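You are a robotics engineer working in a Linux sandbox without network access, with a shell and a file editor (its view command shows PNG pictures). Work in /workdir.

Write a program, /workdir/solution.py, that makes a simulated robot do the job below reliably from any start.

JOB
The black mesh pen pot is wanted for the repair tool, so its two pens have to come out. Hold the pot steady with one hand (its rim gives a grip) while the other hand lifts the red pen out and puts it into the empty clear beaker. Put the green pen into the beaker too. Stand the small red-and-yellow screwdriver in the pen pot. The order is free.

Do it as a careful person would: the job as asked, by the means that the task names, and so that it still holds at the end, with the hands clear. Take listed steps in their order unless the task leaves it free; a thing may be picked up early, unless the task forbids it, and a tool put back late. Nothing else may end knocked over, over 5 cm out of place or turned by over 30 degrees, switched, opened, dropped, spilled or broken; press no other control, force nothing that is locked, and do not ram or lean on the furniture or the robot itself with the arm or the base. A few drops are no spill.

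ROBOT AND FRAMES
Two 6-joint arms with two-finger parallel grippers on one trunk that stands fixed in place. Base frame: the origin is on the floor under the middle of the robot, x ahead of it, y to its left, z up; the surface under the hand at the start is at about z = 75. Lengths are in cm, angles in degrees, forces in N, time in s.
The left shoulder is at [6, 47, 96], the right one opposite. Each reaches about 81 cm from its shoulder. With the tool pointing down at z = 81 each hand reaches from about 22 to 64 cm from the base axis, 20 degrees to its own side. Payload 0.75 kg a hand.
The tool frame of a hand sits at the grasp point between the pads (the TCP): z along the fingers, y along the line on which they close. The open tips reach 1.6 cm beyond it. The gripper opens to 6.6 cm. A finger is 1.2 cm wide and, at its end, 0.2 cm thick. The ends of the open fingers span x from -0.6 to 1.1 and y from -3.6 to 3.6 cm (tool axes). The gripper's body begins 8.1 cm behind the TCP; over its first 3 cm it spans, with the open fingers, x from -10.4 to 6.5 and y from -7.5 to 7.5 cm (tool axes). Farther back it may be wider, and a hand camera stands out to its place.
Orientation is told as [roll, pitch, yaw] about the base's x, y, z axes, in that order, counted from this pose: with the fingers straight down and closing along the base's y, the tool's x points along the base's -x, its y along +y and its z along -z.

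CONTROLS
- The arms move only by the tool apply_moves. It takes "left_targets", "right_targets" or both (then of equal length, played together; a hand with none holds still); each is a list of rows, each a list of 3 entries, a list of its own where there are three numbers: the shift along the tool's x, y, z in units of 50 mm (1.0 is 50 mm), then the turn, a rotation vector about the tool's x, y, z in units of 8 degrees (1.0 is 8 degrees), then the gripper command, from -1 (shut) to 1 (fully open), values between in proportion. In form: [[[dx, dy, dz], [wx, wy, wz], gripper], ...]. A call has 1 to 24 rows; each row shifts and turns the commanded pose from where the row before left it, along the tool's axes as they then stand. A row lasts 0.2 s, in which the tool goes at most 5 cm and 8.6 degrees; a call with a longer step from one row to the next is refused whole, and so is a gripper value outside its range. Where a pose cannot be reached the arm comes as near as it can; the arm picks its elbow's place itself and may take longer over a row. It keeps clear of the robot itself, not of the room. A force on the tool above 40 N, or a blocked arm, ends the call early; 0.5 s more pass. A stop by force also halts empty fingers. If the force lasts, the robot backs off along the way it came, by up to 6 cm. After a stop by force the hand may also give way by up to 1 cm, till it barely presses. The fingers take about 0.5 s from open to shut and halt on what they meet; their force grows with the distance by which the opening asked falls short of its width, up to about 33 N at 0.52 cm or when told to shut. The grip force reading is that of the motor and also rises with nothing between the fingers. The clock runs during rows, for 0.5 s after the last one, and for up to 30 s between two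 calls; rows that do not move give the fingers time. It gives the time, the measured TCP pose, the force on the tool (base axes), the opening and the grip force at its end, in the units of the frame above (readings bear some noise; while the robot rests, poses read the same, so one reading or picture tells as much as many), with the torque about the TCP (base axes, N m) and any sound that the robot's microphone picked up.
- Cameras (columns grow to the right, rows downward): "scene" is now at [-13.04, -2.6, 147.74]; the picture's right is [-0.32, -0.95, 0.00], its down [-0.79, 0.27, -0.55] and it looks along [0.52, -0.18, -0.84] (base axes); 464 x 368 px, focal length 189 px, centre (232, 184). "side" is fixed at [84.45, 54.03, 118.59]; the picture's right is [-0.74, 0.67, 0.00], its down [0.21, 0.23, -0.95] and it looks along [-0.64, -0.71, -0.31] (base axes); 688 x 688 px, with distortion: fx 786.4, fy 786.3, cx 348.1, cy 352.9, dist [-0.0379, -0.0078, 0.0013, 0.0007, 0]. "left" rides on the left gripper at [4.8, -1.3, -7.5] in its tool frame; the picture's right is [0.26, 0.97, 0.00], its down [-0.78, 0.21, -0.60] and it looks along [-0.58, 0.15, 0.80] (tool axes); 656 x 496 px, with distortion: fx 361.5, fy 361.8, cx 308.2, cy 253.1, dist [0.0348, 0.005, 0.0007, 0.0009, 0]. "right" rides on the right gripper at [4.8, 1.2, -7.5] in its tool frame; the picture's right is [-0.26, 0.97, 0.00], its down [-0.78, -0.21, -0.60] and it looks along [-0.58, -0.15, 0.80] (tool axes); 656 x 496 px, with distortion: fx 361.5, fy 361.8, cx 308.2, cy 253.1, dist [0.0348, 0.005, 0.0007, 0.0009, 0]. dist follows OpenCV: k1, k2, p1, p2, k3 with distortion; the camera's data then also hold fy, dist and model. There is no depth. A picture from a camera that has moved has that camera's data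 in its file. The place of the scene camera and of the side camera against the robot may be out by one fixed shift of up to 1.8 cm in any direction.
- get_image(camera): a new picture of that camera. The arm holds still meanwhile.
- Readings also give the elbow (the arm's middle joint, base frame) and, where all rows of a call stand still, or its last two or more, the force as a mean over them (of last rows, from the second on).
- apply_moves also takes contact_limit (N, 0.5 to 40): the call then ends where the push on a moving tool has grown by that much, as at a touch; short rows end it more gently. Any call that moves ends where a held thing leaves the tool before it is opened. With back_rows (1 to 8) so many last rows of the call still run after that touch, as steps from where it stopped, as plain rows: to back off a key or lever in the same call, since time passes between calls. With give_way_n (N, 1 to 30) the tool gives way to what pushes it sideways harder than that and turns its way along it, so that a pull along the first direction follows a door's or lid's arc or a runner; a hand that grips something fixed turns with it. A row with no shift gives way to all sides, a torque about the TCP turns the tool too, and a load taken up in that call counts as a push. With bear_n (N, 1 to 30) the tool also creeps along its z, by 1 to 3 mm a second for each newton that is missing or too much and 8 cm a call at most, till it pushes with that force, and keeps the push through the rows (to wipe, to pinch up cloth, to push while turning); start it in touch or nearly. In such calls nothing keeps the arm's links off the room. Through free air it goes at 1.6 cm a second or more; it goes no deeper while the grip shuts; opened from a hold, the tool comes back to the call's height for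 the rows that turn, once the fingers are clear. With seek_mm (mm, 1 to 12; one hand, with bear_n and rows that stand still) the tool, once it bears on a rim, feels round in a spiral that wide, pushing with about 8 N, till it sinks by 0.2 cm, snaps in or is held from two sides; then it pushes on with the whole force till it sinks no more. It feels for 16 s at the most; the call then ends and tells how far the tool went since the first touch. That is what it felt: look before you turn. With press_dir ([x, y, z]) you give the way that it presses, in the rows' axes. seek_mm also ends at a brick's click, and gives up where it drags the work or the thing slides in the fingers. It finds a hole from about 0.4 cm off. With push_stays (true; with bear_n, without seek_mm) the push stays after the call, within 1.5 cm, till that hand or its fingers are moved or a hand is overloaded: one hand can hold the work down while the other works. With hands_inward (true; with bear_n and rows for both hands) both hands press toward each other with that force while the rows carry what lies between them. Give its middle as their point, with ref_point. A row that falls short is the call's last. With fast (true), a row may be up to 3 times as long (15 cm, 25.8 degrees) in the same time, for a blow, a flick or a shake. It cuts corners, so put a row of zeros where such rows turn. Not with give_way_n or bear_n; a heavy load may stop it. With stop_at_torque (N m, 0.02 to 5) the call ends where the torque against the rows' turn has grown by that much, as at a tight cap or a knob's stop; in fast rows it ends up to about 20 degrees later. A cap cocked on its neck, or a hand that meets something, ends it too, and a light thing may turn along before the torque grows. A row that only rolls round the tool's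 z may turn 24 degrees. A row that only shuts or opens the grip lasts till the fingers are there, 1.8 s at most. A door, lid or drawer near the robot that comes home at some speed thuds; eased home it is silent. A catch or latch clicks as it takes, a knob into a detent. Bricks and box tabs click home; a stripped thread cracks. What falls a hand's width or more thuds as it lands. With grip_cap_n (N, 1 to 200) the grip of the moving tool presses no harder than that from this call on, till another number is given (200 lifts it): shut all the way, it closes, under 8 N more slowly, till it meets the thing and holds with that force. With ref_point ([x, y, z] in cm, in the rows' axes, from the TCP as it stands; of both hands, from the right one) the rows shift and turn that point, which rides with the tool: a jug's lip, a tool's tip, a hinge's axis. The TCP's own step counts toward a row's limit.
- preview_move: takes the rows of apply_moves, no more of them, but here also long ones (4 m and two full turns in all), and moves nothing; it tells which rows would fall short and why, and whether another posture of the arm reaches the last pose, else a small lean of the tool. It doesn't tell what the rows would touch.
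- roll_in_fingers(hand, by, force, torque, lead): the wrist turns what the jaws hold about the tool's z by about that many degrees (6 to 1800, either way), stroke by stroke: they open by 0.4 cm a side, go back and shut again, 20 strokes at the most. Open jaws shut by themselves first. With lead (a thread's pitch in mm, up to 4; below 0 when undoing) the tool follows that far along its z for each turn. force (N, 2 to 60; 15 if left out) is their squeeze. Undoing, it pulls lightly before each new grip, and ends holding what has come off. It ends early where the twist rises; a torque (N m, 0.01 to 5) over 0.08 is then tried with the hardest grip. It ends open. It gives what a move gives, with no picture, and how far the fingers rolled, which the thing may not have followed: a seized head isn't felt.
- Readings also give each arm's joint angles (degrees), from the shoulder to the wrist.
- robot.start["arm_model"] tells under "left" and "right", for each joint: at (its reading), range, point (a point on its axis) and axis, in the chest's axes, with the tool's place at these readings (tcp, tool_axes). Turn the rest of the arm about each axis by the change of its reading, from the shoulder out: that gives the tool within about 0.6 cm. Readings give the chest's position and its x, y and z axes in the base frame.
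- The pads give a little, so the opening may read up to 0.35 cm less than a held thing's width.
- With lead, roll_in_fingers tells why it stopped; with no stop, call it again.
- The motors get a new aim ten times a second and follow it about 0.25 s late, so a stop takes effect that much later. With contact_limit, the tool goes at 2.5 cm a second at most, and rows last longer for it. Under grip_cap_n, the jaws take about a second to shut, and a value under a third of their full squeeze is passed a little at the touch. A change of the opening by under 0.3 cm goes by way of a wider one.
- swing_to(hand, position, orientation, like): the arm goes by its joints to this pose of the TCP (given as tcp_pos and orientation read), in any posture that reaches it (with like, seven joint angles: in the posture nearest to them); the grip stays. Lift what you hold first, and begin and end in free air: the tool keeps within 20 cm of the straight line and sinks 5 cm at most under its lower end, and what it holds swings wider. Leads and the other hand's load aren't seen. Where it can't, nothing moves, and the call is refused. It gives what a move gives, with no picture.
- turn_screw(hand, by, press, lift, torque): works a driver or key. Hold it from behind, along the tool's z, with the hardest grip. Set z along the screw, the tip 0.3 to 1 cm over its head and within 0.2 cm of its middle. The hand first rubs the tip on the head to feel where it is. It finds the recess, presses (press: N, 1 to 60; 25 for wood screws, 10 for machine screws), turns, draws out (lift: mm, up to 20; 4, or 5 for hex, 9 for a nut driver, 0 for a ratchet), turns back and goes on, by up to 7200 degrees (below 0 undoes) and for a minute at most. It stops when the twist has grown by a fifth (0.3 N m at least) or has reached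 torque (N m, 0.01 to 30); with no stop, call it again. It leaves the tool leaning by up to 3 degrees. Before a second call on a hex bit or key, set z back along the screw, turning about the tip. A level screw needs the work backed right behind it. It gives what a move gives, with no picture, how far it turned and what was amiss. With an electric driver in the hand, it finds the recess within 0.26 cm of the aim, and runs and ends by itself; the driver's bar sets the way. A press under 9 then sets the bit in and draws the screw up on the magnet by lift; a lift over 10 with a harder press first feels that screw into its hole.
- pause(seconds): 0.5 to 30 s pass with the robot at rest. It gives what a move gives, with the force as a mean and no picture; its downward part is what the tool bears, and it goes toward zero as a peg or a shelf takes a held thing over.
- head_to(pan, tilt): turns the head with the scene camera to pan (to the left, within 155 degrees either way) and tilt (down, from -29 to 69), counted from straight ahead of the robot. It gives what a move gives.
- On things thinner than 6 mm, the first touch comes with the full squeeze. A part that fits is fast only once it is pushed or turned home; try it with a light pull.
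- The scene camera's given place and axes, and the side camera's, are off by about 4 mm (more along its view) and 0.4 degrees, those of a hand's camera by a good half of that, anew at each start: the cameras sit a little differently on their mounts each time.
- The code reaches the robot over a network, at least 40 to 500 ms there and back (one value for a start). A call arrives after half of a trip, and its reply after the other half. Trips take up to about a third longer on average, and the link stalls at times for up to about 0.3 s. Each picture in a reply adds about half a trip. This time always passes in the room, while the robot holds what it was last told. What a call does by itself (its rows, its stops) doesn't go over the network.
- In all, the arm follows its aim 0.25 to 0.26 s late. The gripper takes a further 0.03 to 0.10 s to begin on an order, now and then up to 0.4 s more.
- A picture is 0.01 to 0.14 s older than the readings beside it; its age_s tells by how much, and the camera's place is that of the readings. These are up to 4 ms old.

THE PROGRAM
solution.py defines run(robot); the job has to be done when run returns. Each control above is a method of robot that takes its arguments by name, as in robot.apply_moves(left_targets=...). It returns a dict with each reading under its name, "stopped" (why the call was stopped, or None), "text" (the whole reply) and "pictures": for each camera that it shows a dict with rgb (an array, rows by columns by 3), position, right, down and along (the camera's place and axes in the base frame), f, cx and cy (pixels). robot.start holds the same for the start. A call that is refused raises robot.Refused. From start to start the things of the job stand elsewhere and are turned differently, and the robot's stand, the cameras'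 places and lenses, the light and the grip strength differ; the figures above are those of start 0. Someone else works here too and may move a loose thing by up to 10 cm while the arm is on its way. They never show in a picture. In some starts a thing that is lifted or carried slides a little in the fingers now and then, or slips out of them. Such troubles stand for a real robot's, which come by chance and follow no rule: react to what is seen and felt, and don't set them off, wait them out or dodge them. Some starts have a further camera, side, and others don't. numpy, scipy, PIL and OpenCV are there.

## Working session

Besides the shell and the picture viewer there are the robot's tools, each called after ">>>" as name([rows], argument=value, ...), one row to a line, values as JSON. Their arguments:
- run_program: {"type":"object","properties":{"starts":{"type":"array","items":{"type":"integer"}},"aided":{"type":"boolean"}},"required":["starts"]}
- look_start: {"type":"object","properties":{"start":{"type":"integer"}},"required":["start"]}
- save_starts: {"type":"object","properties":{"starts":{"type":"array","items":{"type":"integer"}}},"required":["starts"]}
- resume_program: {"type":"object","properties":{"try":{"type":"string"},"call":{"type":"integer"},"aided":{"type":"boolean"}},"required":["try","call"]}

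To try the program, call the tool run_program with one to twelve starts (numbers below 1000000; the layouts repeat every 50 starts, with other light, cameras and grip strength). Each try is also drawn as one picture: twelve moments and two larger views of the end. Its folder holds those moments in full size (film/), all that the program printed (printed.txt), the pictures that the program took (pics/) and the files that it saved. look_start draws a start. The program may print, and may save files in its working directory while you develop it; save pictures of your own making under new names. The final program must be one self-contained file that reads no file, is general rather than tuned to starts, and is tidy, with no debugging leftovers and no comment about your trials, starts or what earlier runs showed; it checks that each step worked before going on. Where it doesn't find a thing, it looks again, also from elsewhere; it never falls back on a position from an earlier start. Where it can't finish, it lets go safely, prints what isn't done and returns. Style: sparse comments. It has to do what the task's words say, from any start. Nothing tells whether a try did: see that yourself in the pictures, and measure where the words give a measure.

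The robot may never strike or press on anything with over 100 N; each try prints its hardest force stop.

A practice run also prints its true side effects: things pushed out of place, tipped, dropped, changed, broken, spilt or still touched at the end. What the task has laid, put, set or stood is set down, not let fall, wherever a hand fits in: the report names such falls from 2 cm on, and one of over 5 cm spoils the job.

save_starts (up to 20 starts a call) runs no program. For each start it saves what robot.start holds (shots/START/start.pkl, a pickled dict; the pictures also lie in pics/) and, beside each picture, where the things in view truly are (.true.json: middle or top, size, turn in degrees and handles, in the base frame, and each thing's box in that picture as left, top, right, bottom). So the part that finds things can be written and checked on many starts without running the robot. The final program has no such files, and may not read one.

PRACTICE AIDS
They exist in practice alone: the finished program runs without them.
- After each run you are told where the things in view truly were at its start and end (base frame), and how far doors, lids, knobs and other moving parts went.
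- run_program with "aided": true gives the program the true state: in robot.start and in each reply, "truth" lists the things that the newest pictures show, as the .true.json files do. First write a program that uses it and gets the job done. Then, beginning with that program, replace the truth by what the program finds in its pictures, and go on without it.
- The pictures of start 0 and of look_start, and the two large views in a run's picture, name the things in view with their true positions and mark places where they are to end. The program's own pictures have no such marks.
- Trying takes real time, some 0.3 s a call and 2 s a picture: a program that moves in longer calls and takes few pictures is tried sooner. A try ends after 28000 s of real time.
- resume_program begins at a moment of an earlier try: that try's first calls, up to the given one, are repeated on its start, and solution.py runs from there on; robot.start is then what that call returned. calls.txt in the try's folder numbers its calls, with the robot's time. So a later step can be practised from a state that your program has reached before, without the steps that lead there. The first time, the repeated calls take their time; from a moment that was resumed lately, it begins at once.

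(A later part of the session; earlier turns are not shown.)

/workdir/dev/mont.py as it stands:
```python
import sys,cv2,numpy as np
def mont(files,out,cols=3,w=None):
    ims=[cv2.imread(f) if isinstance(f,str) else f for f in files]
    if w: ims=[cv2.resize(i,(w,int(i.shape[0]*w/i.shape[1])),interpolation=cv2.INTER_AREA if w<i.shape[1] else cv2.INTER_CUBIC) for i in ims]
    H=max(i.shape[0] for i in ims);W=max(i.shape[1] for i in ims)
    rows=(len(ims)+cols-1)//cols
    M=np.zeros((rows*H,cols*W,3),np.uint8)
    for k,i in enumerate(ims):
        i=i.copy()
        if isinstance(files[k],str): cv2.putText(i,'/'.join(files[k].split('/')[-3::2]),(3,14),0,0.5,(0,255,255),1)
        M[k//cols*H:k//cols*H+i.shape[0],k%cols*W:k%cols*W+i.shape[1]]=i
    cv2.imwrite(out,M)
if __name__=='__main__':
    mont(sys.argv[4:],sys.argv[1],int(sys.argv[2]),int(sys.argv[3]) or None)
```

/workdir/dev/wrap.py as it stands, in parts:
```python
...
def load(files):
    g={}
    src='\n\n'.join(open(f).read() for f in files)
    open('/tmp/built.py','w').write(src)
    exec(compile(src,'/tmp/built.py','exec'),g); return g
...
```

```bash
cd /workdir; P=runs/073_start411/pics; python dev/mont.py /tmp/m1.png 3 640 $P/060_left.png $P/064_left.png $P/066_left.png $P/071_left.png $P/082_left.png $P/084_left.png; sed -n 50,80p runs/073_start411/calls.txt | cut -c1-220 | tr '\n' ';'; ls runs/073_start411/film; cat dev/rp.py; cat dev/sol_dev.py; cat dev/wrap.py
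```

```text
50 110.8 s apply_moves;51 111.0 s get_image;52 114.5 s apply_moves;53 114.7 s get_image;54 116.3 s apply_moves;55 119.1 s apply_moves;56 120.3 s apply_moves;57 120.5 s get_image;58 122.0 s apply_moves;59 123.7 s apply_moves;60 125.3 s apply_moves;61 126.9 s apply_moves;62 128.6 s apply_moves;63 130.6 s apply_moves;64 132.7 s apply_moves;65 135.5 s apply_moves;66 135.7 s get_image;67 140.8 s apply_moves;68 140.9 s get_image;69 145.5 s apply_moves;70 145.6 s get_image;71 151.5 s apply_moves;72 154.6 s apply_moves;73 154.7 s get_image;74 159.1 s apply_moves;75 159.2 s get_image;76 165.3 s apply_moves;77 165.4 s get_image;78 172.8 s apply_moves;79 172.9 s get_image;80 174.8 s apply_moves;00_0s.png
01_52s.png
02_89s.png
03_136s.png
04_195s.png
05_278s.png
06_346s.png
07_479s.png
08_663s.png
09_867s.png
10_964s.png
11_1115s.png
from data import *
g=wrap.load(sorted(glob.glob('/workdir/src/*.py'))); globals().update(g)
def rviews(run,only=None):
    run=run if '/' in run else '/workdir/runs/'+run
    st,log=pickle.load(open(run+'/log.pkl','rb')); V=pickle.load(open(run+'/views.pkl','rb')); rb=types.SimpleNamespace(start=st)
    pics=[o for n,k,o in log if n=='get_image']; files=[f for f in sorted(glob.glob(run+'/pics/*.png')) if '/000_' not in f]
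    for rec,o,f in zip(V,pics,files):
        if only and not only(rec): continue
        A={h:Arm(rb,h) for h in('left','right')}
        for h in A:
            vars(A[h]).update(rec['arms'][h]); l=A[h].load
            if l: A[h].load=mk(l[0]); A[h].load.foot,A[h].load.axis=l[1:]
        h=rec['arm']; pic=dict(o['pictures'][h]); pic['rgb']=cv2.imread(f)[...,::-1].copy()
        v=View(pic,A[h],A['left' if h=='right' else 'right']); v.rec=rec; v.arm=A[h]; v.n=rec['n']; v.truth=o.get('truth'); v.run=run.split('/')[-1]
        yield v
def mk(n): return {'red pen':lambda:pen('red pen',RED),'green pen':lambda:pen('green pen',GREEN),'screwdriver':screwdriver,'pen pot':pen_pot,'beaker':beaker}[n]()
def vessel_of(v):
    f=[f for f in v.rec['fits'] if f[0] in('pen pot','beaker')][-1]; ve=mk(f[0]); ve.foot=f[1][:3]; return ve,f[1][3:]
names=lambda rec:[f[0] for f in rec['fits']]
import sys,glob; sys.path.insert(0,'/workdir/dev')
import wrap
def run(robot):
    wrap.go(robot,sorted(glob.glob('/workdir/src/*.py')))
import pickle,glob,traceback,time,os
import numpy as np
class Rec:
    def __init__(s,robot):
        s._r=robot; s.start=robot.start; s.Refused=robot.Refused; s.log=[]; s.last=robot.start; s.n=0; s.views=[]
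    def note(s,**k): s.log.append(('note',k,None))
    def __getattr__(s,n):
        def f(**k):
            o=getattr(s._r,n)(**k); s.log.append((n,k,o)); s.n+=1
            if n!='get_image': s.last=o
            ex=[l for l in o['text'].split('\n') if any(w in l for w in('reach','sound','heard','slip','left the'))]
            if o['stopped'] or ex: s.say('  [call',s.n,n,o['stopped'],ex,']')
            return o
        return f
    def say(s,*a): print(s.n,*a,file=open('trace.txt','a'))
def load(files):
    g={}
    src='\n\n'.join(open(f).read() for f in files)
    open('/tmp/built.py','w').write(src)
    exec(compile(src,'/tmp/built.py','exec'),g); return g
def spy(g,r):
    import cv2
    np.set_printoptions(precision=2,suppress=True,linewidth=200); os.makedirs('ovl',exist_ok=True)
    def pr(*a): r.say('PRINT',*a); print(r.n,' '.join(map(str,a))[:110])
    g['print']=pr; g['say']=r.say
    def draw(view,uv,col,txt):
        if not hasattr(view,'im'): view.im=(255*(view.picture['rgb'][...,::-1]/255.)**.65).astype(np.uint8).copy(); view.k=0; view.n=r.n
        for u in uv: cv2.circle(view.im,np.round(np.clip(u,-999,999)*16).astype(int).tolist(),12,col,-1,cv2.LINE_AA,4)
        cv2.putText(view.im,f'{view.n} {txt}',(4,488-20*view.k),0,.55,col,1); view.k+=1; cv2.imwrite(f'ovl/{view.n:03d}.jpg',view.im)
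    sn=g['Job'].snap
    def snap(s,arm):
        v=sn(s,arm); r.views.append(dict(n=r.n,arm=arm.name,arms={a.name:dict(p=a.p,R=a.R,q=a.q,gap=a.gap,eye=a.eye,sight=a.sight,tilt=a.tilt,load=a.load and (a.load.name,a.load.foot,a.load.axis)) for a in s.arms},fits=[])); v.rec=r.views[-1]; draw(v,[],(255,255,255),arm.name); return v
    g['Job'].snap=snap
    V,R=g['Vessel'],g['Rod']; vf,rf=V.fit,R.fit
    def vfit(s,view,prior,cov,guesses=None):
        o=vf(s,view,prior,cov,guesses)+(s.quality,); x=o[0]; r.say('   ',s.name,'wide' if guesses is not None else '','q',np.round(o[2:],2),'of %d'%(s.foot is not None and s.shown(view,x[3:])),x[:3],'d',x[:3]-prior[:3],'tilt',np.degrees(x[3:]).round(1))
        view.rec['fits'].append((s.name,)+tuple(o)); u,_,c=s.outline(view,x); draw(view,u[c>=0],(0,255,0) if o[2]>.5 else (0,0,255),f'{s.name} {o[2]:.2f}'); return o[:2]
    def rfit(s,view,guesses,spread,tilt,*a):
        x,q=rf(s,view,guesses,spread,tilt,*a); r.say('   ',s.name,'q',round(q,2),x[:3],g['unit'](x[3:]-x[:3]))
        view.rec['fits'].append((s.name,x,tilt,q)); draw(view,s.outline(view,x,tilt)[0],(255,255,0) if q>.45 else (255,0,255),f'{s.name} {q:.2f}'); return x,q
    V.fit,R.fit=vfit,rfit
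    fh=R.fit_held
    def hfit(s,view,*like):
        x,q=fh(s,view,*like); a=g['unit'](x[3:]-x[:3]); r.say('    held',s.name,'cover %.0f s %.1f pv %.0f'%(q,(g['PINCH']-x[:3])@a,np.degrees(np.arctan2(-a[0],-a[2]))))
        if q>10: draw(view,s.outline(view,(view.p+x.reshape(2,3)@view.R.T).ravel(),np.zeros(3))[0],(255,255,0),f'held {s.name} {q:.0f}')
        return x,q
    R.fit_held=hfit
    cn=R.cover_near
    def near(s,view,shift):
        c=cn(s,view,shift); g['print']('near',s.name[0],'lifted' if np.any(shift) else 'stays',int(c)); return c
    R.cover_near=near
    tk=g['track']
    def track(view,rods,tilt,spread):
        a=rods[0].at(11.5); q=tk(view,rods,tilt,spread); r.say('    track',len(rods),rods[0].name,'q',round(q,2),'tool shift',(rods[0].at(11.5)-a)@view.R)
        if spread<.2: x=rods[0].at([0,11]).ravel(); view.rec['fits'].append((rods[0].name,x,tilt,q)); draw(view,rods[0].outline(view,x,tilt)[0],(255,255,0),f'track {q:.2f}')
        return q
    g['track']=track
    def wrapm(C,n,after=None):
        f=getattr(C,n)
        def w(s,*a,**k):
            if not after: r.say(n,*[getattr(x,'name',None) or (hasattr(x,'cost') and 'cost %.1f'%x.cost+(' s %.1f pivot %.0f'%(x.s,np.degrees(x.pivot)) if hasattr(x,'pivot') else '')) or '' for x in a])
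            o=f(s,*a,**k)
            if after: after(s,*a,**k)
            return o
        setattr(C,n,w)
    for n in 'find_vessel find_rod look_into hold_pot release_pot pick stand close_in sink_onto put_back sort_out'.split():
        if hasattr(g['Job'],n): wrapm(g['Job'],n)
    wrapm(g['Arm'],'glide',lambda s,p,R,*a,**k:r.say('      glide',s.name,p,'err',s.p-p,'F',r.last[s.name+'_ft_force'],'gap',s.gap))
    wrapm(g['Arm'],'heave',lambda s,h,*a,**k:r.say('      heave',s.name,round(h,2),s.p,'gap',s.gap))
    wrapm(g['Arm'],'grip',lambda s,o,*a,**k:r.say('      grip',s.name,o,'gap',s.gap,r.last[s.name+'_grasp_force']))
def disturb(g,r):
    J=g['Job']; done=set(); rng=np.random.default_rng(int(1e4*abs(r.start['left_tcp_pos'][2]+r.start['right_tcp_pos'][0])))
    def shift(s,th):
        for _ in range(99):
            d=g['heading'](rng.uniform(0,6.3))*rng.uniform(3,9.5)
            if th is s.driver or (22<th.foot[0]+d[0]<38 and all(np.linalg.norm(th.foot+d-v.foot)>10 for v in s.vessels if v is not th)): break
        for x in [th]+s.contents(th): x.foot=x.foot+d
        g['print']('SHIFT',th.name,d[:2].round(1))
    ins=J.inspect
    def inspect(s,arm,*a,**k):
        if getattr(s,'fake',0): s.fake=0; return s.snap(arm)
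        return ins(s,arm,*a,**k)
    J.inspect=inspect
    def hook(n,which):
        f=getattr(J,n)
        def w(s,*a):
            th=which(s,*a)
            if th and (n,th.name) not in done: done.add((n,th.name)); shift(s,th); s.fake=th is not s.driver
            try: return f(s,*a)
            finally: s.fake=0
        setattr(J,n,w)
    hook('hold_pot',lambda s:s.pot); hook('stand',lambda s,a:s.goals[a.load]); hook('take',lambda s,a,rods:rods[0] is s.driver and s.driver)
def go(robot,files,shaken=False):
    g=load(files); r=Rec(robot); spy(g,r)
    if shaken: disturb(g,r)
    try: g['run'](r)
    except Exception as e: r.say(traceback.format_exc()); print('CRASH',repr(e))
    finally:
        for n,k,o in r.log:
            if o and n=='get_image':
                o.pop('text',None)
                for p in o['pictures'].values(): p.pop('rgb')
        pickle.dump(r.views,open('views.pkl','wb')); pickle.dump((robot.start,r.log),open('log.pkl','wb'))
```

View /tmp/m1.png

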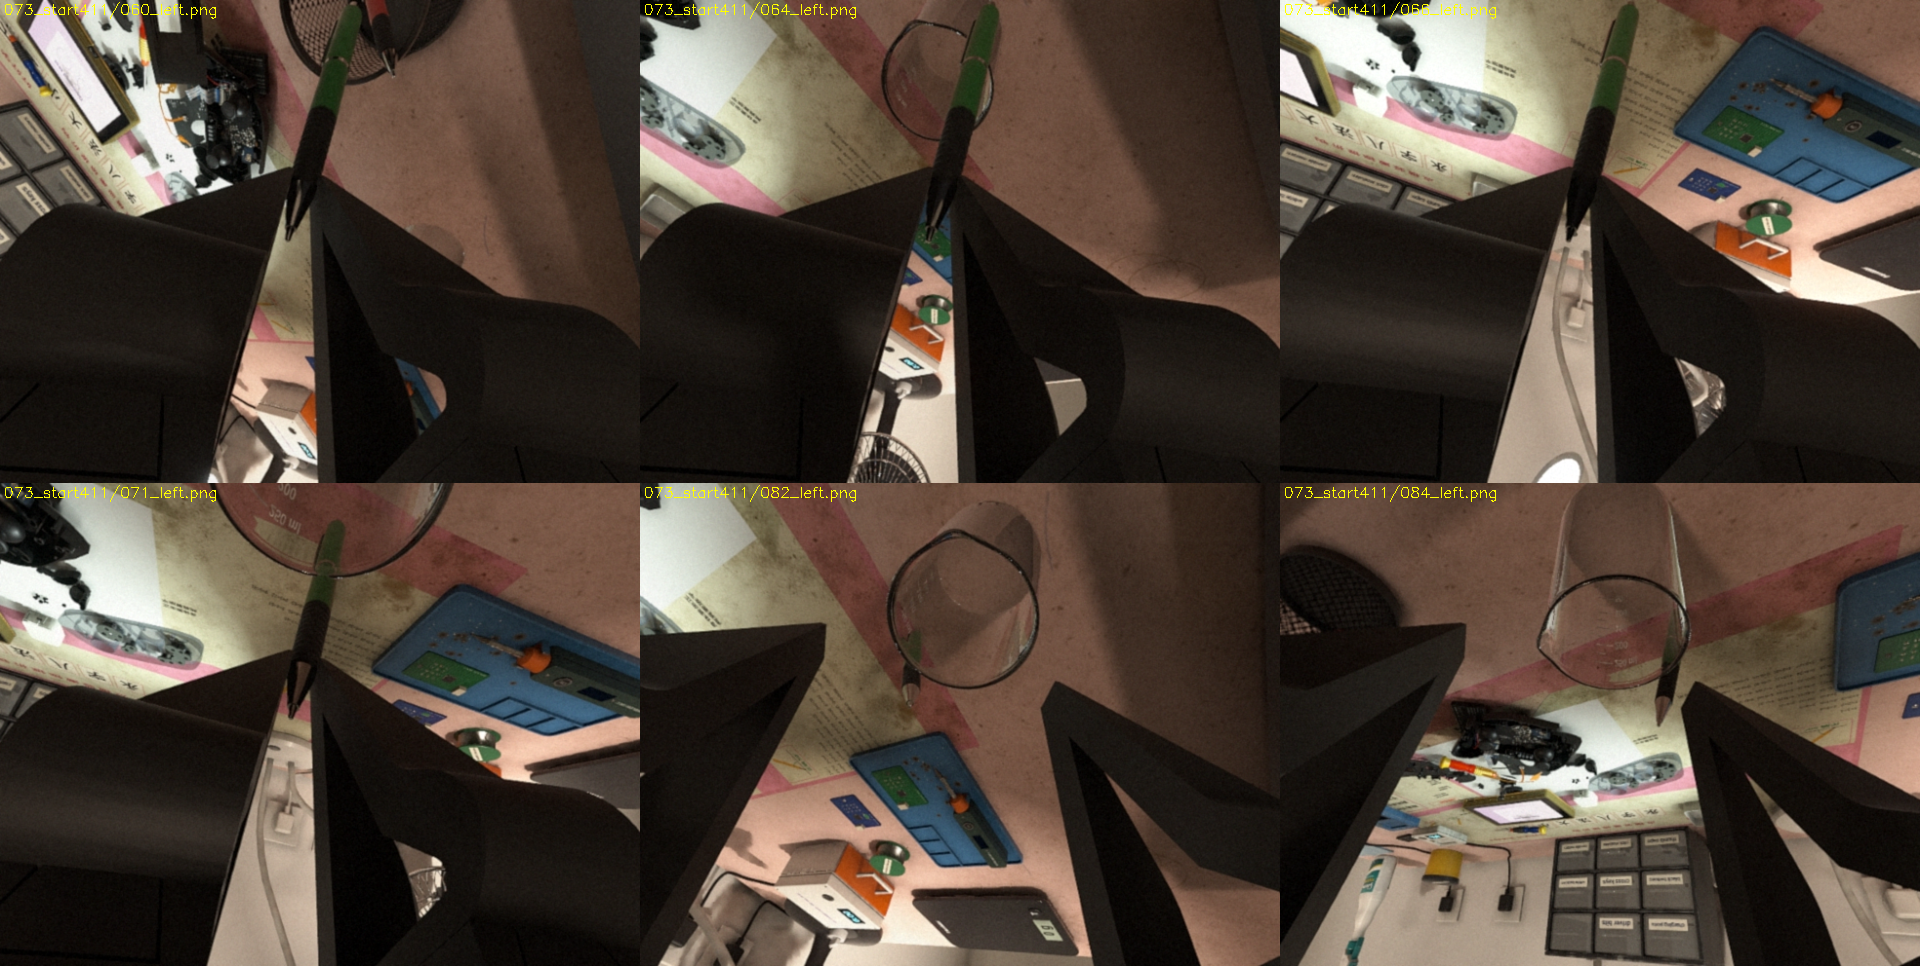

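```bash
cd /workdir; cp dev/sol_dev.py solution.py; cat src/f_rod.py; grep -n "def \|^class " src/g_plan.py
```

```text
class Rod:
    """A pen or screwdriver, measured from the foot on which it is to stand.

    shape: (distance, radius); bands: (from, to, map that stands out there);
    borders: (distance, side on which the map is higher, map); metal, grips: (from, to).
    """

    def __init__(self, name, shape, bands, borders, metal, grips):
        self.name, self.shape, self.metal, self.grips = name, np.array(shape).T, metal, grips
        self.length, self.girth = shape[-1][0], self.shape[1].max()
        self.bands, self.free_gap = bands, 2 * self.girth + 0.9
        marks = [(s, turn, 0, channel) for a, b, channel in bands for turn in (-90, 90)
                 for s in np.linspace(a, b, int((b - a) / 0.4) + 1)]
        marks += [(s, turn, side, channel) for s, side, channel in borders
                  for turn in (-24, -8, 8, 24)]
        self.marks = np.array(marks).T
        self.foot = self.axis = self.place = None

    def radius(self, s):
        return np.interp(s, *self.shape)

    def at(self, s):
        return self.foot + np.multiply.outer(s, self.axis)

    def spheres(self, count=12):
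        s = np.linspace(0.3, self.length - 0.3, count)
        return np.c_[self.at(s), self.radius(s)]

    def outline(self, view, x, tilt):
        """Edge pixels for the foot at x[:3] and the axis through x[3:]."""
        s, turn, side, channel = self.marks[..., None]
        axis = unit(x[..., None, 3:] - x[..., None, :3])
        centre = x[..., None, :3] + s * axis
        across = unit(np.cross(axis, view.true_eye(tilt) - centre))
        radial = np.cos(turn * DEG) * np.cross(across, axis) + np.sin(turn * DEG) * across
        inward = np.where(side, side * axis, -radial)
        uv, normal = drawn(view, centre + self.radius(s) * radial, inward, tilt)
        return uv, normal, channel[:, 0].astype(int)

    def band(self, view, x, tilt, index=0):
        """For points along a band: whether they are in sight, and whether its colour is there."""
        a, b, channel = self.bands[index]
        axis = unit(x[..., None, 3:] - x[..., None, :3])
        uv = view.pixels(x[..., None, :3] + np.linspace(a, b, 12)[:, None] * axis, tilt)
        return sample(view.free, uv), view.tint(uv, channel)

    def colour(self, view, x, tilt):
        free, tinted = self.band(view, x, tilt)
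        share = dot(free, tinted) / np.maximum(free.sum(-1), 3)
        for index in range(1, len(self.bands)):
            free, tinted = self.band(view, x, tilt, index)
            share *= 1 - 0.7 * np.mean(free * (1 - tinted), axis=-1)
        return share

    def glint(self, view, x, tilt):
        """The share of the metal part that shows streaks along the rod."""
        points = x[:3] + np.linspace(*self.metal, 10)[:, None] * unit(x[3:] - x[:3])
        uv, width = view.pixels(points, tilt), 0.2 * view.scale(points[0])
        along = unit(uv[-1] - uv[0])
        across = along[::-1] * [1, -1]
        probes = uv + np.linspace(-width, width, 9)[:, None, None] * across
        slope = sample(view.slopes(0.5)[DARK], probes)
        streak = np.mean(abs(slope @ across) - abs(slope @ along), axis=0)
        return np.mean(np.clip(streak / 0.08, 0, 1) * sample(view.free, uv))

    def contrast(self, view, guesses, tilt):
        """A rough score of each guess's edges."""
        scale = view.scale(np.median(guesses[:, 3:], axis=0))
        uv, normal, channel = self.outline(view, guesses, tilt)
        slopes, score = view.slopes(max(0.2 * scale, 1.5), WIRE * scale), 0
        for c in set(channel):
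            pick = channel == c
            rise = dot(sample(slopes[c], uv[:, pick]), normal[:, pick])
            score = score + dot(np.tanh(rise / 0.12), sample(view.free, uv[:, pick]))
        return score

    def plausible(self, view, x, others):
        """Low for poses that are seen end on or that pass through other rods."""
        axis = unit(x[..., 3:] - x[..., :3])
        sine = norm(np.cross(axis, unit(view.eye - x[..., :3])), axis=-1)
        s = np.linspace(0.5, 0.85 * self.length, 24)[:, None]
        line = x[..., None, :3] + s * axis[..., None, :]
        weight = np.clip(sine / 0.4, 0.4, 1)
        for other in others:
            apart = distances(line, other.spheres(30)[:26, :3]).min((-1, -2))
            weight = weight * np.clip(apart / 0.75, 0.4, 1)
        return weight

    def fit(self, view, guesses, belief, tilt, others=()):
        """The best fit and its quality; belief(guess) gives a prior's mean and covariance."""
        def outline(x):
            return self.outline(view, x, tilt)

        guesses = guesses[np.argsort(-self.colour(view, guesses, tilt))[:1500]]
        score = self.contrast(view, guesses, tilt) * self.plausible(view, guesses, others)
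        scale = view.scale(np.median(guesses[:, 3:], axis=0))
        grain, fits = np.clip(scale / 18, 0.7, 1.6), []
        slopes = view.slopes(grain, WIRE * scale)
        for _ in range(10):
            guess = guesses[np.argmax(score)]
            score = score - 0.15 * score.max() * np.exp(-norm(guesses - guess, axis=1) / 2)
            prior, cov = belief(guess)
            x, _, matched, visible = fit_outline(outline, slopes, view.free, guess, prior, cov,
                                                 grain * np.array([5, 3.5, 2.5, 2.5]), 2.0)
            matched -= 0.5 * (x - prior) @ np.linalg.solve(cov, x - prior)
            matched *= self.colour(view, x, tilt) * self.plausible(view, x, others)
            fits.append((matched * (1 + self.glint(view, x, tilt)), matched / max(visible, 20), x))
        _, quality, x = max(fits, key=lambda fit: fit[0])
        return x, quality

    def fit_standing(self, view, vessel, tilt, others=()):
        """The rod stands on the vessel's floor and leans on its rim."""
        n, level = 8000, min(vessel.height, self.length - 1.2)
        give = 0.12 if self.length > vessel.height + 3 else 0.8

        def belief(guess):
            along = np.r_[0, 0, 0, unit(np.cross(UP, guess[3:] - vessel.foot))]
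            return guess, np.diag([0.6, 0.6, 0.2, give, give, 0.02]) ** 2 + np.outer(along, along)

        foot = disc(n, vessel.bore - self.radius(0) + 0.1) + (FLOOR + 0.1) * UP
        head = heading(azimuths(n)) * (vessel.bore - 1.15 * self.girth) + level * UP
        guesses = np.hstack([vessel.foot + foot, vessel.foot + head])
        return self.fit(view, guesses, belief, tilt, others)

    def fit_lying(self, view, allowed):
        """Guesses start from pixels of the rod's colour whose spots on the table are allowed."""
        a, b, channel = self.bands[0]
        tint = view.maps[channel] - cv2.blur(view.maps[channel], (61, 61))
        rows, columns = np.nonzero((tint > 0.5 * TINT[channel]) * view.free)
        spots = view.spots(np.c_[columns, rows], TABLE + self.radius(self.grips[0]))
        spots = spots[allowed(spots)]
        if not len(spots):
            return None, 0
        cells = np.unique(np.round(spots / 0.3), axis=0) * 0.3
        n = min(60 * len(cells) + 4000, 40000)
        seeds = cells[RNG.integers(len(cells), size=n)] + RNG.uniform(-0.15, 0.15, (n, 3))
        seeds[:, 2] = spots[0, 2]
        axis = heading(azimuths(n))
        foot = seeds - RNG.triangular(a, (a + b) / 2, b, (n, 1)) * axis
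        loose = np.kron(np.ones((2, 2)), np.diag([1, 1, 0.25])) + np.diag([0.5, 0.5, 0.2] * 2)
        return self.fit(view, np.hstack([foot, foot + self.length * axis]),
                        lambda guess: (guess, loose), np.zeros(3))

    def fit_held(self, view, like, farthest):
        """Its pose in the tool frame, slid or swung from that of `like`, and its cover there."""
        s = (PINCH - like.foot) @ like.axis
        sigma, fits = [0.3, 0.2, 3 * DEG, (3 if like.radius(s) < 0.32 else 1) * DEG], []
        for spreads in ((1.5, 0.4), (6, 1.5, 0.4)):
            best = np.zeros(4)
            for spread in spreads:
                change = best + spread * RNG.normal(size=(1000, 4)) * RNG.uniform(size=(1000, 4))
                change[:2] = np.zeros(4), best
                slide, aside, swing, skew = (change * sigma).T[..., None]
                slide = np.minimum(slide, farthest - s)
                axis = about(1, swing[:, 0]) @ like.axis + skew * [0, 1, 0]
                foot = like.at(s) + aside * np.cross(like.axis, [0, 1, 0]) - (s + slide) * axis
                cover = self.cover(view, view.p + foot @ view.R.T, axis @ view.R.T)
                doubt = np.log1p(change[:, ::2] ** 2).sum(1) + change ** 2 @ [0, 0.5, 0.08, 0.5]
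                score = cover - (1.5 + 0.01 * abs(cover)) * (doubt + 2 * (doubt > 0))
                k = np.argmax(score)
                best = change[k]
            fits.append((score[k], np.r_[foot[k], foot[k] + axis[k]], cover[k]))
        return max(fits, key=lambda fit: fit[0])[1:]

    def cover(self, view, foot, axis):
        """The length in pixels over which the bands stand out from both sides, less the rest."""
        across = unit(np.cross(axis, view.eye - foot))[:, None]
        offsets, total = np.array([-0.6, 0, 0.6, -1.8, 1.8])[:, None, None, None] * across, 0
        offsets[:3] += 0.85 * np.cross(across, axis[:, None])
        for a, b, channel in self.bands:
            if channel != DARK:
                s = np.linspace(a - 0.2, b + 0.2, 24)[:, None]
                uv = view.pixels(foot[:, None] + s * axis[:, None] + self.radius(s) * offsets)
                tint = sample(view.maps[channel] - view.levels[channel], uv) / TINT[channel]
                beside = tint[3:].max(0, initial=0)
                tint = np.clip((tint[:3] - beside) / np.maximum(1 - beside, 0.4), 0, 1)
                vote = np.maximum(2 * tint - 1, -sample(view.free, uv[:3]))
                total = total + dot(vote, norm(np.gradient(uv[:3], axis=2), axis=-1)).mean(0)
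        return total

    def cover_near(self, view, shift):
        """The most cover that the rod has about where a shift would have taken it."""
        foot = self.foot + shift + RNG.normal(0, 1.1, (4000, 3))
        return self.cover(view, foot, unit(self.axis + RNG.normal(0, 0.08, foot.shape))).max()

    def carried(self, pivot):
        """A copy of the rod as it would sit in the fingers."""
        rod = copy(self)
        rod.axis = -heading(0, pivot)
        rod.foot = PINCH - self.grips[1] * rod.axis
        return rod

    def put(self, x, place):
        self.foot, self.axis, self.place = x[:3], unit(x[3:] - x[:3]), place


def track(view, rods, tilt, spread):
    """Shift standing rods as one onto their edges; returns the share of those that were seen."""
    def outline(shift):
        parts = [rod.outline(view, x + shift, tilt) for rod, x in zip(rods, ends)]
        return [np.concatenate(part) for part in zip(*parts)]

    ends = [rod.at([0, 11]).ravel() for rod in rods]
    along = np.r_[0, 0, 0, unit(np.cross(UP, ends[0][3:] - rods[0].place.foot))]
    cov = spread ** 2 * (np.diag([1, 1, 0.5, 0.4, 0.4, 0.1]) ** 2 + np.outer(along, along))
    shifts = RNG.multivariate_normal(np.zeros(6), cov, 800)
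    score = sum(rod.contrast(view, x + shifts, tilt) for rod, x in zip(rods, ends))
    start = shifts[np.argmax(score - 0.3 * dot(shifts @ np.linalg.inv(cov), shifts))]
    slopes = view.slopes(1.5, WIRE * view.scale(ends[0][3:]))
    shift, _, matched, visible = fit_outline(outline, slopes, view.free, start, np.zeros(6), cov,
                                             (5, 4, 4), 2.0)
    for rod, x in zip(rods, ends):
        rod.put(x + shift, rod.place)
    return matched / max(visible, 12)


def pen(name, channel):
    return Rod(name, [(0, 0.42), (4, 0.5), (8.7, 0.48), (12.1, 0.42), (12.2, 0.33), (14.2, 0.08)],
               [(0.5, 8.4, channel), (9, 11.9, DARK)], [(0.1, 1, channel), (8.7, -1, channel)],
               (12.4, 13.8), (9.2, 12.2))


def screwdriver():
    shape = [(0, 0.12), (3.75, 0.14), (3.8, 0.33), (4.5, 0.42), (4.6, 0.53), (5.8, 0.65),
             (7.6, 0.65), (8.15, 0.5), (8.8, 0.62), (9.4, 0.66), (10, 0.62), (10.65, 0.52),
             (11.05, 0.68), (11.35, 0.87), (11.65, 0.6)]
    return Rod("screwdriver", shape,
               [(7.2, 10.45, RED), (4.1, 6.95, YELLOW), (11.35, 11.35, YELLOW)],
               [(3.8, 1, RED), (4.55, -1, RED), (7.07, 1, RED), (10.65, -1, RED)],
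               (0.5, 3.5), (9.3, 9.6))
12:class Plans:
15:    def __init__(self, **fields):
18:    def __getitem__(self, index):
21:    def best(self, count):
29:    def least(self):
32:    def first(self, purpose):
38:def penalty(value, poor, wanted):
43:def barrier(value, least, wanted):
47:class Bench:
50:    def __init__(self, robot):
60:    def contents(self, vessel):
63:    def lost_pens(self):
67:    def padded(arm, q, gap=None):
73:    def room(self, arm, q, gap=None, close=False, alone=False):
98:    def route(self, arm, goal, gap):
117:    def rate(self, arm, plans, gap, alone=False):
130:    def eye_cost(arm, p, R, point):
137:    def view_pose(self, arm, point, distance, leans, near=None, shunned=()):
155:    def rim_grasps(self, arm):
175:    def pinches(arm, rod, z, by_head=True):
189:    def table_grasps(self, arm, rod, exits, by_head=True):
204:    def pulls(self, arm, rod):
218:    def rod_grasps(self, arm, rod, alone=False):
265:    def placings(self, arm, rod, vessel, alone=False):
294:    def transfers(self, arm, rod, vessel, alone):
303:    def holds(self, holder):
308:        def beside(options):
```

>>> run_program(starts=[411], aided=true)

```text
start 411: the program ran to its end; ended at 317 s after 162 calls; force stops 0; side effects: none; picture: runs/074_start411/film.png
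truly, at the start (base frame, cm): pen pot middle [25.4, 3.3, 79.9], turned 118.0 degrees; pen middle [25.8, 4.3, 81.4], turned 118.0 degrees; beaker top [32.3, 24.1, 75.4], turned 70.0 degrees; pen middle [24.2, 3.4, 81.4], turned 115.0 degrees; red screwdriver middle [53.1, -7.2, 75.7], turned -151.0 degrees; pen pot top [25.4, 3.3, 75.4], turned 118.0 degrees; thumb stick middle [42.6, 3.0, 78.2], turned to -0.0 degrees (shut 0.0, open 20.0); ribbon cable middle [45.4, 0.7, 77.7], turned to 0.1 degrees (shut 0.0, open 50.0); ribbon loop middle [47.1, -0.3, 78.1], turned to -0.0 degrees (shut 0.0, open 50.0); flex contact pad middle [49.6, -2.7, 78.3], turned to 1.5 degrees (shut 0.0, open 50.0); worn battery pack middle [41.8, 0.6, 75.3], turned -34.0 degrees; pair of tweezers middle [43.2, -14.9, 75.5], turned -134.0 degrees; tweezer leg middle [42.8, -16.1, 75.5], turned to -0.0 degrees (shut 0.0, open 4.0); swivel cap middle [47.9, -10.1, 75.8], turned to -0.0 degrees (shut 0.0, open 360.0); thumb stick middle [48.7, 6.1, 78.3], turned to -0.0 degrees (shut 0.0, open 20.0); lab beaker middle [32.2, 23.9, 79.7], turned 70.0 degrees
truly, at the end (base frame, cm): pen pot middle [25.5, 3.1, 79.9], turned 113.0 degrees; pen middle [31.6, 23.8, 81.6], turned -173.0 degrees; beaker top [32.3, 24.1, 75.4], turned 70.0 degrees; pen middle [31.8, 22.4, 82.0], turned -97.0 degrees; red screwdriver middle [25.8, 2.5, 79.8], turned 111.0 degrees; pen pot top [25.5, 3.1, 75.4], turned 113.0 degrees; lab beaker middle [32.3, 23.9, 79.7], turned 70.0 degrees; green circuit board middle [49.2, 41.0, 75.6], turned -90.0 degrees; cordless soldering iron middle [42.8, 46.7, 76.2], turned -90.0 degrees; soldering tray middle [46.5, 46.0, 75.7], turned -90.0 degrees; red circuit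 board middle [41.5, -52.0, 75.3], turned -90.0 degrees; tweezer leg middle [42.8, -16.1, 75.5], turned to -0.0 degrees (shut 0.0, open 4.0); pair of tweezers middle [43.2, -14.9, 75.5], turned -134.0 degrees; test key middle [58.7, -42.4, 76.8], slid to -0.0 (shut 0.0, open 0.2); swivel cap middle [24.6, 5.7, 84.7], turned to -0.6 degrees (shut 0.0, open 360.0); blue circuit board middle [58.5, 44.0, 75.3], turned -90.0 degrees
truly, parts that move: thumb stick turns from 0 (shut) to 20 (open) degrees: -0 at the start, -0 to -0 on the way, -0 at the end; ribbon cable turns from 0 (shut) to 50 (open) degrees: 0.1 at the start, 0.1 to 0.1 on the way, 0.1 at the end; ribbon loop turns from 0 (shut) to 50 (open) degrees: -0 at the start, -0 to -0 on the way, -0 at the end; flex contact pad turns from 0 (shut) to 50 (open) degrees: 1.5 at the start, 1.5 to 1.5 on the way, 1.5 at the end; tweezer leg turns from 0 (shut) to 4 (open) degrees: -0 at the start, -0 to -0 on the way, -0 at the end; swivel cap turns from 0 (shut) to 360 (open) degrees: -0 at the start, -0.6 to -0 on the way, -0.6 at the end; thumb stick turns from 0 (shut) to 20 (open) degrees: -0 at the start, -0 to -0 on the way, -0 at the end; flex tail turns from 0 (shut) to 50 (open) degrees: -0 at the start, -0 to -0 on the way, -0 at the end
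50 near r lifted 3
162 Done: both pens are in the beaker and the screwdriver stands in the pen pot.
```

```bash
cd /workdir; sed -n 115,153p src/g_plan.py; sed -n 174,188p src/g_plan.py; sed -n 218,302p src/g_plan.py; awk '$1>=46 && $1<=75' runs/074_start411/trace.txt | cut -c1-190; for n in 060 064 066 071; do python -c "
import json;d=json.load(open('runs/073_start411/pics/${n}_left.json'));print({k:d[k] for k in d if k in('position','along','right','down')})"; done
```

```text
        raise NoRoom(f"no free way for the {arm.name} arm")

    def rate(self, arm, plans, gap, alone=False):
        """Add the arm's share to the costs: at the entry, the pose itself and along the exit."""
        stations = [plans.entry] + [share * plans.exit for share in np.linspace(0, 1, 5)]
        plans.q = arm.solve(plans.p[:, None] + np.stack(stations, 1), plans.R[:, None])
        plans.cost = (plans.cost + 2 * barrier(arm.leeway(plans.q).min(1), 0, 15 * DEG)
                      + 4 * penalty(plans.q[:, :2, 2].min(1) - arm.crook, 22 * DEG, 36 * DEG)
                      + barrier(-np.ptp(plans.q, axis=1).max(1), -70 * DEG, -30 * DEG)
                      + 0.3 * norm((plans.q[:, 0] - arm.q) * EFFORT, axis=1))
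        plans = plans.best(1500)
        plans.cost += 4 * barrier(self.room(arm, plans.q, gap, True, alone).min(1), 0, 2.2)
        return plans

    @staticmethod
    def eye_cost(arm, p, R, point):
        """A cost for the other arm's standing between a hand's camera and a point."""
        eye = (p + R @ arm.eye)[:, None]
        line = point + np.linspace(0.2, 0.9, 8)[:, None] * (eye - point)
        centres, radii = arm.other.spheres(arm.other.q)
        return 0.5 * shortfall((distances(line, centres) - radii).min((1, 2)), 2.5)

    def view_pose(self, arm, point, distance, leans, near=None, shunned=()):
        """A posture from which the point shows above the fingers, off the shunned directions."""
        n = 3000
        back = heading(azimuths(n), RNG.uniform(*leans, n) * DEG)
        row = -0.48 if arm.load else -0.3
        sight = np.c_[RNG.uniform(-0.1, 0.1, n), np.full(n, row), np.ones(n)] @ arm.sight
        R = frame(-back, RNG.normal(size=(n, 3))) @ inverse(frame(sight, [1, 0, 0]))
        extra = RNG.exponential(0.2, n)
        p = point + back * distance * (1 + extra[:, None]) - R @ arm.eye
        q = arm.solve(p, R)
        cost = (2 * extra + barrier(arm.leeway(q), 0, 10 * DEG) + self.eye_cost(arm, p, R, point)
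                + norm((q - (arm.q if near is None else near)) * EFFORT, axis=1))
        for direction in shunned:
            cost += 3 * shortfall(angle_between(back, direction), 38 * DEG)
        plans = Plans(q=q, R=R, cost=cost).best(500)
        plans.cost += barrier(self.room(arm, plans.q, None if arm.load else FULL_GAP), 0.5, 3)
        return plans.first("to look from").q
    @staticmethod
    def pinches(arm, rod, z, by_head=True):
        """Pinches across a rod; `pivot` is the angle from the tool's z to the rod's foot."""
        closing = np.cross(z, rod.axis) * RNG.choice([-1, 1], (len(z), 1))
        s = RNG.uniform(rod.grips[0] if by_head else 1, rod.grips[1], len(z))
        R = frame(z, np.cross(closing, z))
        p = rod.at(s) - R @ PINCH
        pivot = np.arctan2(-R[..., 0] @ rod.axis, -z @ rod.axis)
        cost = (barrier(-angle_between(z, -UP), -72 * DEG, -30 * DEG)
                + barrier(arm.leeway(arm.solve(p, R)), 0, DEG))
        if by_head:
            cost += (1.7 * barrier(-abs(pivot), -90 * DEG, -45 * DEG)
                     + np.interp(pivot / DEG, *BLINDNESS) + 0.5 * shortfall(-s, -10.5))
        return Plans(p=p, R=R, s=s, pivot=pivot, cost=cost)

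    def rod_grasps(self, arm, rod, alone=False):
        n, vessel = 40000, rod.place
        if vessel not in self.vessels:
            plans = self.table_grasps(arm, rod, np.tile(7 * UP, (1000, 1)))
            return self.rate(arm, plans, TABLE_GAP, alone)
        z = -heading(azimuths(n), np.arccos(RNG.uniform(0.33, 1, n)))
        plans = self.pinches(arm, rod, z)
        aside = RNG.uniform(-1, 1, (n, 3)) * [0.3, 0.6, 0] * RNG.choice([0, 1, 1], (n, 1))
        y, steep = plans.R[..., 1], RNG.choice([0, 0.4, 1, 3], (n, 1))
        plans.p += turned(plans.R, aside)
        plans.entry = 5 * unit(rod.axis + steep * (UP - y * y[:, 2:]))
        feet = np.mean([other.foot for other in self.contents(vessel)], axis=0)
        plans.exit = np.tile(vessel.foot + (vessel.height + 2.5) * UP - feet, (n, 1))
        plans.cost += norm(aside, axis=1) / 2
        sight = turned(inverse(plans.R), vessel.foot + 2 * UP - plans.p - plans.entry) - arm.eye
        _, down, along = arm.sight @ sight.T
        plans.cost += np.minimum(penalty(np.arctan2(down, along), -34 * DEG, -26 * DEG), 4)
        body = rod.at(np.linspace(*rod.grips, 12) + 0.25)
        plans.cost += 4 * barrier(bite(plans.p, plans.R, PEN_GAP, body), 0.1, 0.65)
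        rim = vessel.spheres()
        rim = rim[norm(rim[:, :3] - rod.at(11), axis=1) < 4]
        plans = plans[finger_room(plans.p, plans.R, PEN_GAP, rim) > 0].best(n)
        way = plans.p + np.array([0, 0.12, 0.25, 0.45])[:, None, None] * plans.entry
        swept = -bite(way, plans.R, PEN_GAP, rim[:, :3]) - rim[0, 3]
        clear = np.minimum(finger_room(way, plans.R, PEN_GAP, rim), swept)
        plans.cost += 2 * barrier(clear.min(0), -0.05, 0.4)
        ends = TIP + [[x, y * (PEN_GAP / 2 + 0.12), 0] for x in (-0.4, 0, 0.4) for y in (-1, 1)]
        ends = plans.p[:, None] + ends @ inverse(plans.R)
        for other in self.contents(vessel):
            top = other.spheres(36)[20:]
            over = finger_room(plans.p + plans.entry, plans.R, PEN_GAP, top)
            past = np.cross(other.at(other.length) - ends, unit(plans.entry)[:, None])
            plans.cost += barrier(over, 0.3, 1.5) + 8 * penalty(norm(past, axis=2).min(1), 0, 0.8)
            if other is not rod:
                # A finger that comes down along a neighbour just wedges it aside.
                weight = 0.7 + 8 * angle_between(plans.entry, other.axis)
                beside = finger_room(way, plans.R, PEN_GAP, top).min(0)
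                plans.cost += weight * penalty(beside, -1, 0.2)
                plans.cost += 9 * penalty(-bite(way, plans.R, PEN_GAP, top[:, :3]).max(0), 0, 0.65)
        plans = plans.best(1500)
        plans.cost += self.eye_cost(arm, plans.p + plans.entry, plans.R, rod.at(8)) * (not alone)
        plans = self.rate(arm, plans, PEN_GAP, alone)
        # At these pivots the rod shows only between the fingers, which have to open for a look.
        opened = self.room(arm, plans.q[:, 0], LOOK_GAP, True, alone)
        plans.cost += (plans.pivot < 0) * penalty(opened, 0, 1)
        return plans

    def placings(self, arm, rod, vessel, alone=False):
        """Poses that stand the held rod on the vessel's floor, leaning toward the rim."""
        n = 10000
        foot = disc(n, vessel.bore - rod.radius(0) - 0.4)
        head = disc(n, vessel.bore - rod.girth - 0.4)
        axis = unit(head + vessel.height * UP - foot)
        R = frame(axis, RNG.normal(size=(n, 3))) @ frame(rod.axis, [0, 1, 0]).T
        margin = vessel.bore - np.maximum(norm(foot, axis=1) + rod.radius(0),
                                          norm(head, axis=1) + rod.girth)
        gate = head * RNG.uniform(size=(n, 1))
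        entry = (gate + vessel.height * UP - foot) * (1 + 2 / vessel.height)
        cost = (2 * barrier(margin, 0.3, 1.3) + 0.25 * (vessel.bore - dot(head, unit(head - foot)))
                + 1.5 * penalty(vessel.bore - norm(gate, axis=1), 1, 2.8))
        foot += vessel.foot + (FLOOR + 0.5) * UP
        plans = Plans(p=foot - R @ rod.foot, R=R, entry=entry,
                      exit=5 * unit(0.6 * UP - R[..., 2]), cost=cost)
        plans.cost += (barrier(-angle_between(R[..., 2], -UP), -80 * DEG, -35 * DEG)
                       + barrier(arm.leeway(arm.solve(plans.p, R)), 0, DEG))
        for neighbour in self.contents(vessel):
            lines = foot + np.linspace(0, 14, 20)[:, None, None, None] * [axis, unit(entry)]
            spheres = neighbour.spheres(20)
            clear = (distances(lines, spheres[:, :3]) - spheres[:, 3]).min((0, 1, 3)) - rod.girth
            plans.cost += 5 * barrier(clear, -0.2, 1.2)
            plans.cost += 2 * barrier(finger_room(plans.p, R, rod.free_gap, spheres[12:]), 0, 1)
        plans = plans.best(2500)
        over_rim = finger_room(plans.p, plans.R, rod.free_gap, vessel.spheres())
        plans.cost += 2 * barrier(over_rim, 0, 1)
        return self.rate(arm, plans, rod.free_gap, alone)

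    def transfers(self, arm, rod, vessel, alone):
        """Grasps of a rod, rated also by how well it can then be stood in the vessel."""
        plans = self.rod_grasps(arm, rod, alone)
        pivots = np.array([-90, -68, -45, -15, 5, 20, 40, 68, 90]) * DEG
        alone = alone or self.red.place is not self.pot
        costs = [self.placings(arm, rod.carried(pivot), vessel, alone).least() for pivot in pivots]
        plans.cost += 0.7 * np.interp(plans.pivot, pivots, np.minimum(costs, 30))
        return plans

46       glide left [23.87  6.44 87.51] err [ 0.01  0.07 -0.05] F [-3.3, 10.1, 3.4] gap 1.6
47       glide left [24.12  6.16 86.87] err [-0.06  0.09  0.21] F [-6.1, 18.7, 8.4] gap 1.68
48       grip left 0 gap 0.78 26.9
49       glide left [23.81  8.   94.4 ] err [-0.24 -0.07 -0.38] F [-0.3, -1.1, -9.7] gap 0.78
50 PRINT near r lifted 3
51       glide left [23.66  9.07 98.88] err [-0.16  0.01  0.  ] F [0.3, -2.4, -8.5] gap 0.78
52     held green pen cover 103 s 12.0 pv 29
52     held red pen cover -5 s 12.2 pv -4
52 stand left
53     held green pen cover 104 s 11.9 pv 32
55     beaker  q [0.57] of 96 [33.   24.64 75.19] d [ 0.08 -0.38  0.11] tilt [-2.5  3.6  0.6]
55     held green pen cover 105 s 11.8 pv 33
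56 close_in left cost 0.5  
57     held green pen cover 103 s 11.8 pv 33
57     beaker  q [0.18] of 15 [33.08 24.79 75.17] d [0.08 0.15 0.08] tilt [-2.5  3.   0.3]
58       glide left [ 31.3   24.37 100.5 ] err [0.01 0.07 0.11] F [2.7, 0.6, 4.1] gap 0.78
59       glide left [31.05 24.45 92.01] err [-0.09  0.17  0.04] F [0.8, -0.6, 6.0] gap 0.78
60       glide left [31.05 24.45 92.01] err [ 0.01 -0.04 -0.07] F [-3.6, 7.6, 2.8] gap 0.78
61     beaker  q [0.68] of 61 [33.1  24.43 75.48] d [ 0.1  -0.21  0.38] tilt [-2.3  5.4  0.2]
62       glide left [31.15 24.24 92.29] err [-0.16 -0.19 -0.04] F [-6.6, 10.6, -0.4] gap 0.78
63       glide left [31.15 24.24 92.29] err [ 0.05 -0.07  0.09] F [5.1, -11.4, -3.6] gap 0.78
64       glide left [31.16 24.19 91.61] err [-0.08 -0.02 -0.01] F [-1.7, -0.3, 5.6] gap 0.78
65       glide left [31.13 24.22 90.84] err [-0.01  0.03  0.07] F [0.7, -1.0, 6.5] gap 0.78
66       glide left [31.09 24.24 90.07] err [ 0.02 -0.03  0.  ] F [-0.1, -0.3, 4.6] gap 0.78
67       glide left [31.06 24.27 89.3 ] err [-0.06 -0.1   0.08] F [-0.1, -2.3, 5.8] gap 0.78
68       grip left 1.9 gap 1.87 0.1
69       glide left [29.67 22.9  93.87] err [-0.08  0.   -0.09] F [2.1, 0.3, -8.7] gap 1.87
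69 look_into left beaker 
71     beaker  q [0.86] of 83 [32.93 24.56 75.06] d [-0.17  0.13 -0.18] tilt [-3.2  3.  -0.6]
71     green pen q 0.0 [35.98 24.24 75.51] [-0.06  0.1   0.99]
73     beaker  q [0.76] of 96 [32.38 24.83 74.97] d [-0.55  0.27 -0.06] tilt [-3.1 -0.5  0. ]
73     green pen q 0.78 [30.56 25.2  75.55] [ 0.12 -0.32  0.94]
73 look_into left pen pot 
75     pen pot  q [0.87] of 107 [25.81  3.48 74.64] d [-0.73  0.3  -0.47] tilt [-3.2  1.1  0.9]
75     red pen q 0.78 [26.58  2.38 75.23] [-0.19  0.39  0.9 ]
75 pick left red pen cost 1.2 s 11.4 pivot 10
{'position': [17.41, 6.66, 104.49], 'right': [-0.6775, 0.5093, -0.5307], 'down': [0.1411, 0.7982, 0.5857], 'along': [0.7219, 0.3219, -0.6126]}
{'position': [23.43, 19.51, 105.77], 'right': [-0.7466, 0.6447, -0.1641], 'down': [0.313, 0.5581, 0.7685], 'along': [0.5871, 0.5224, -0.6184]}
{'position': [26.69, 23.19, 103.66], 'right': [-0.2838, 0.9418, -0.1801], 'down': [0.3217, 0.2704, 0.9074], 'along': [0.9033, 0.1996, -0.3797]}
{'position': [25.75, 23.4, 94.7], 'right': [-0.2687, 0.9486, -0.1671], 'down': [0.2762, 0.2421, 0.9301], 'along': [0.9227, 0.2038, -0.3271]}
```

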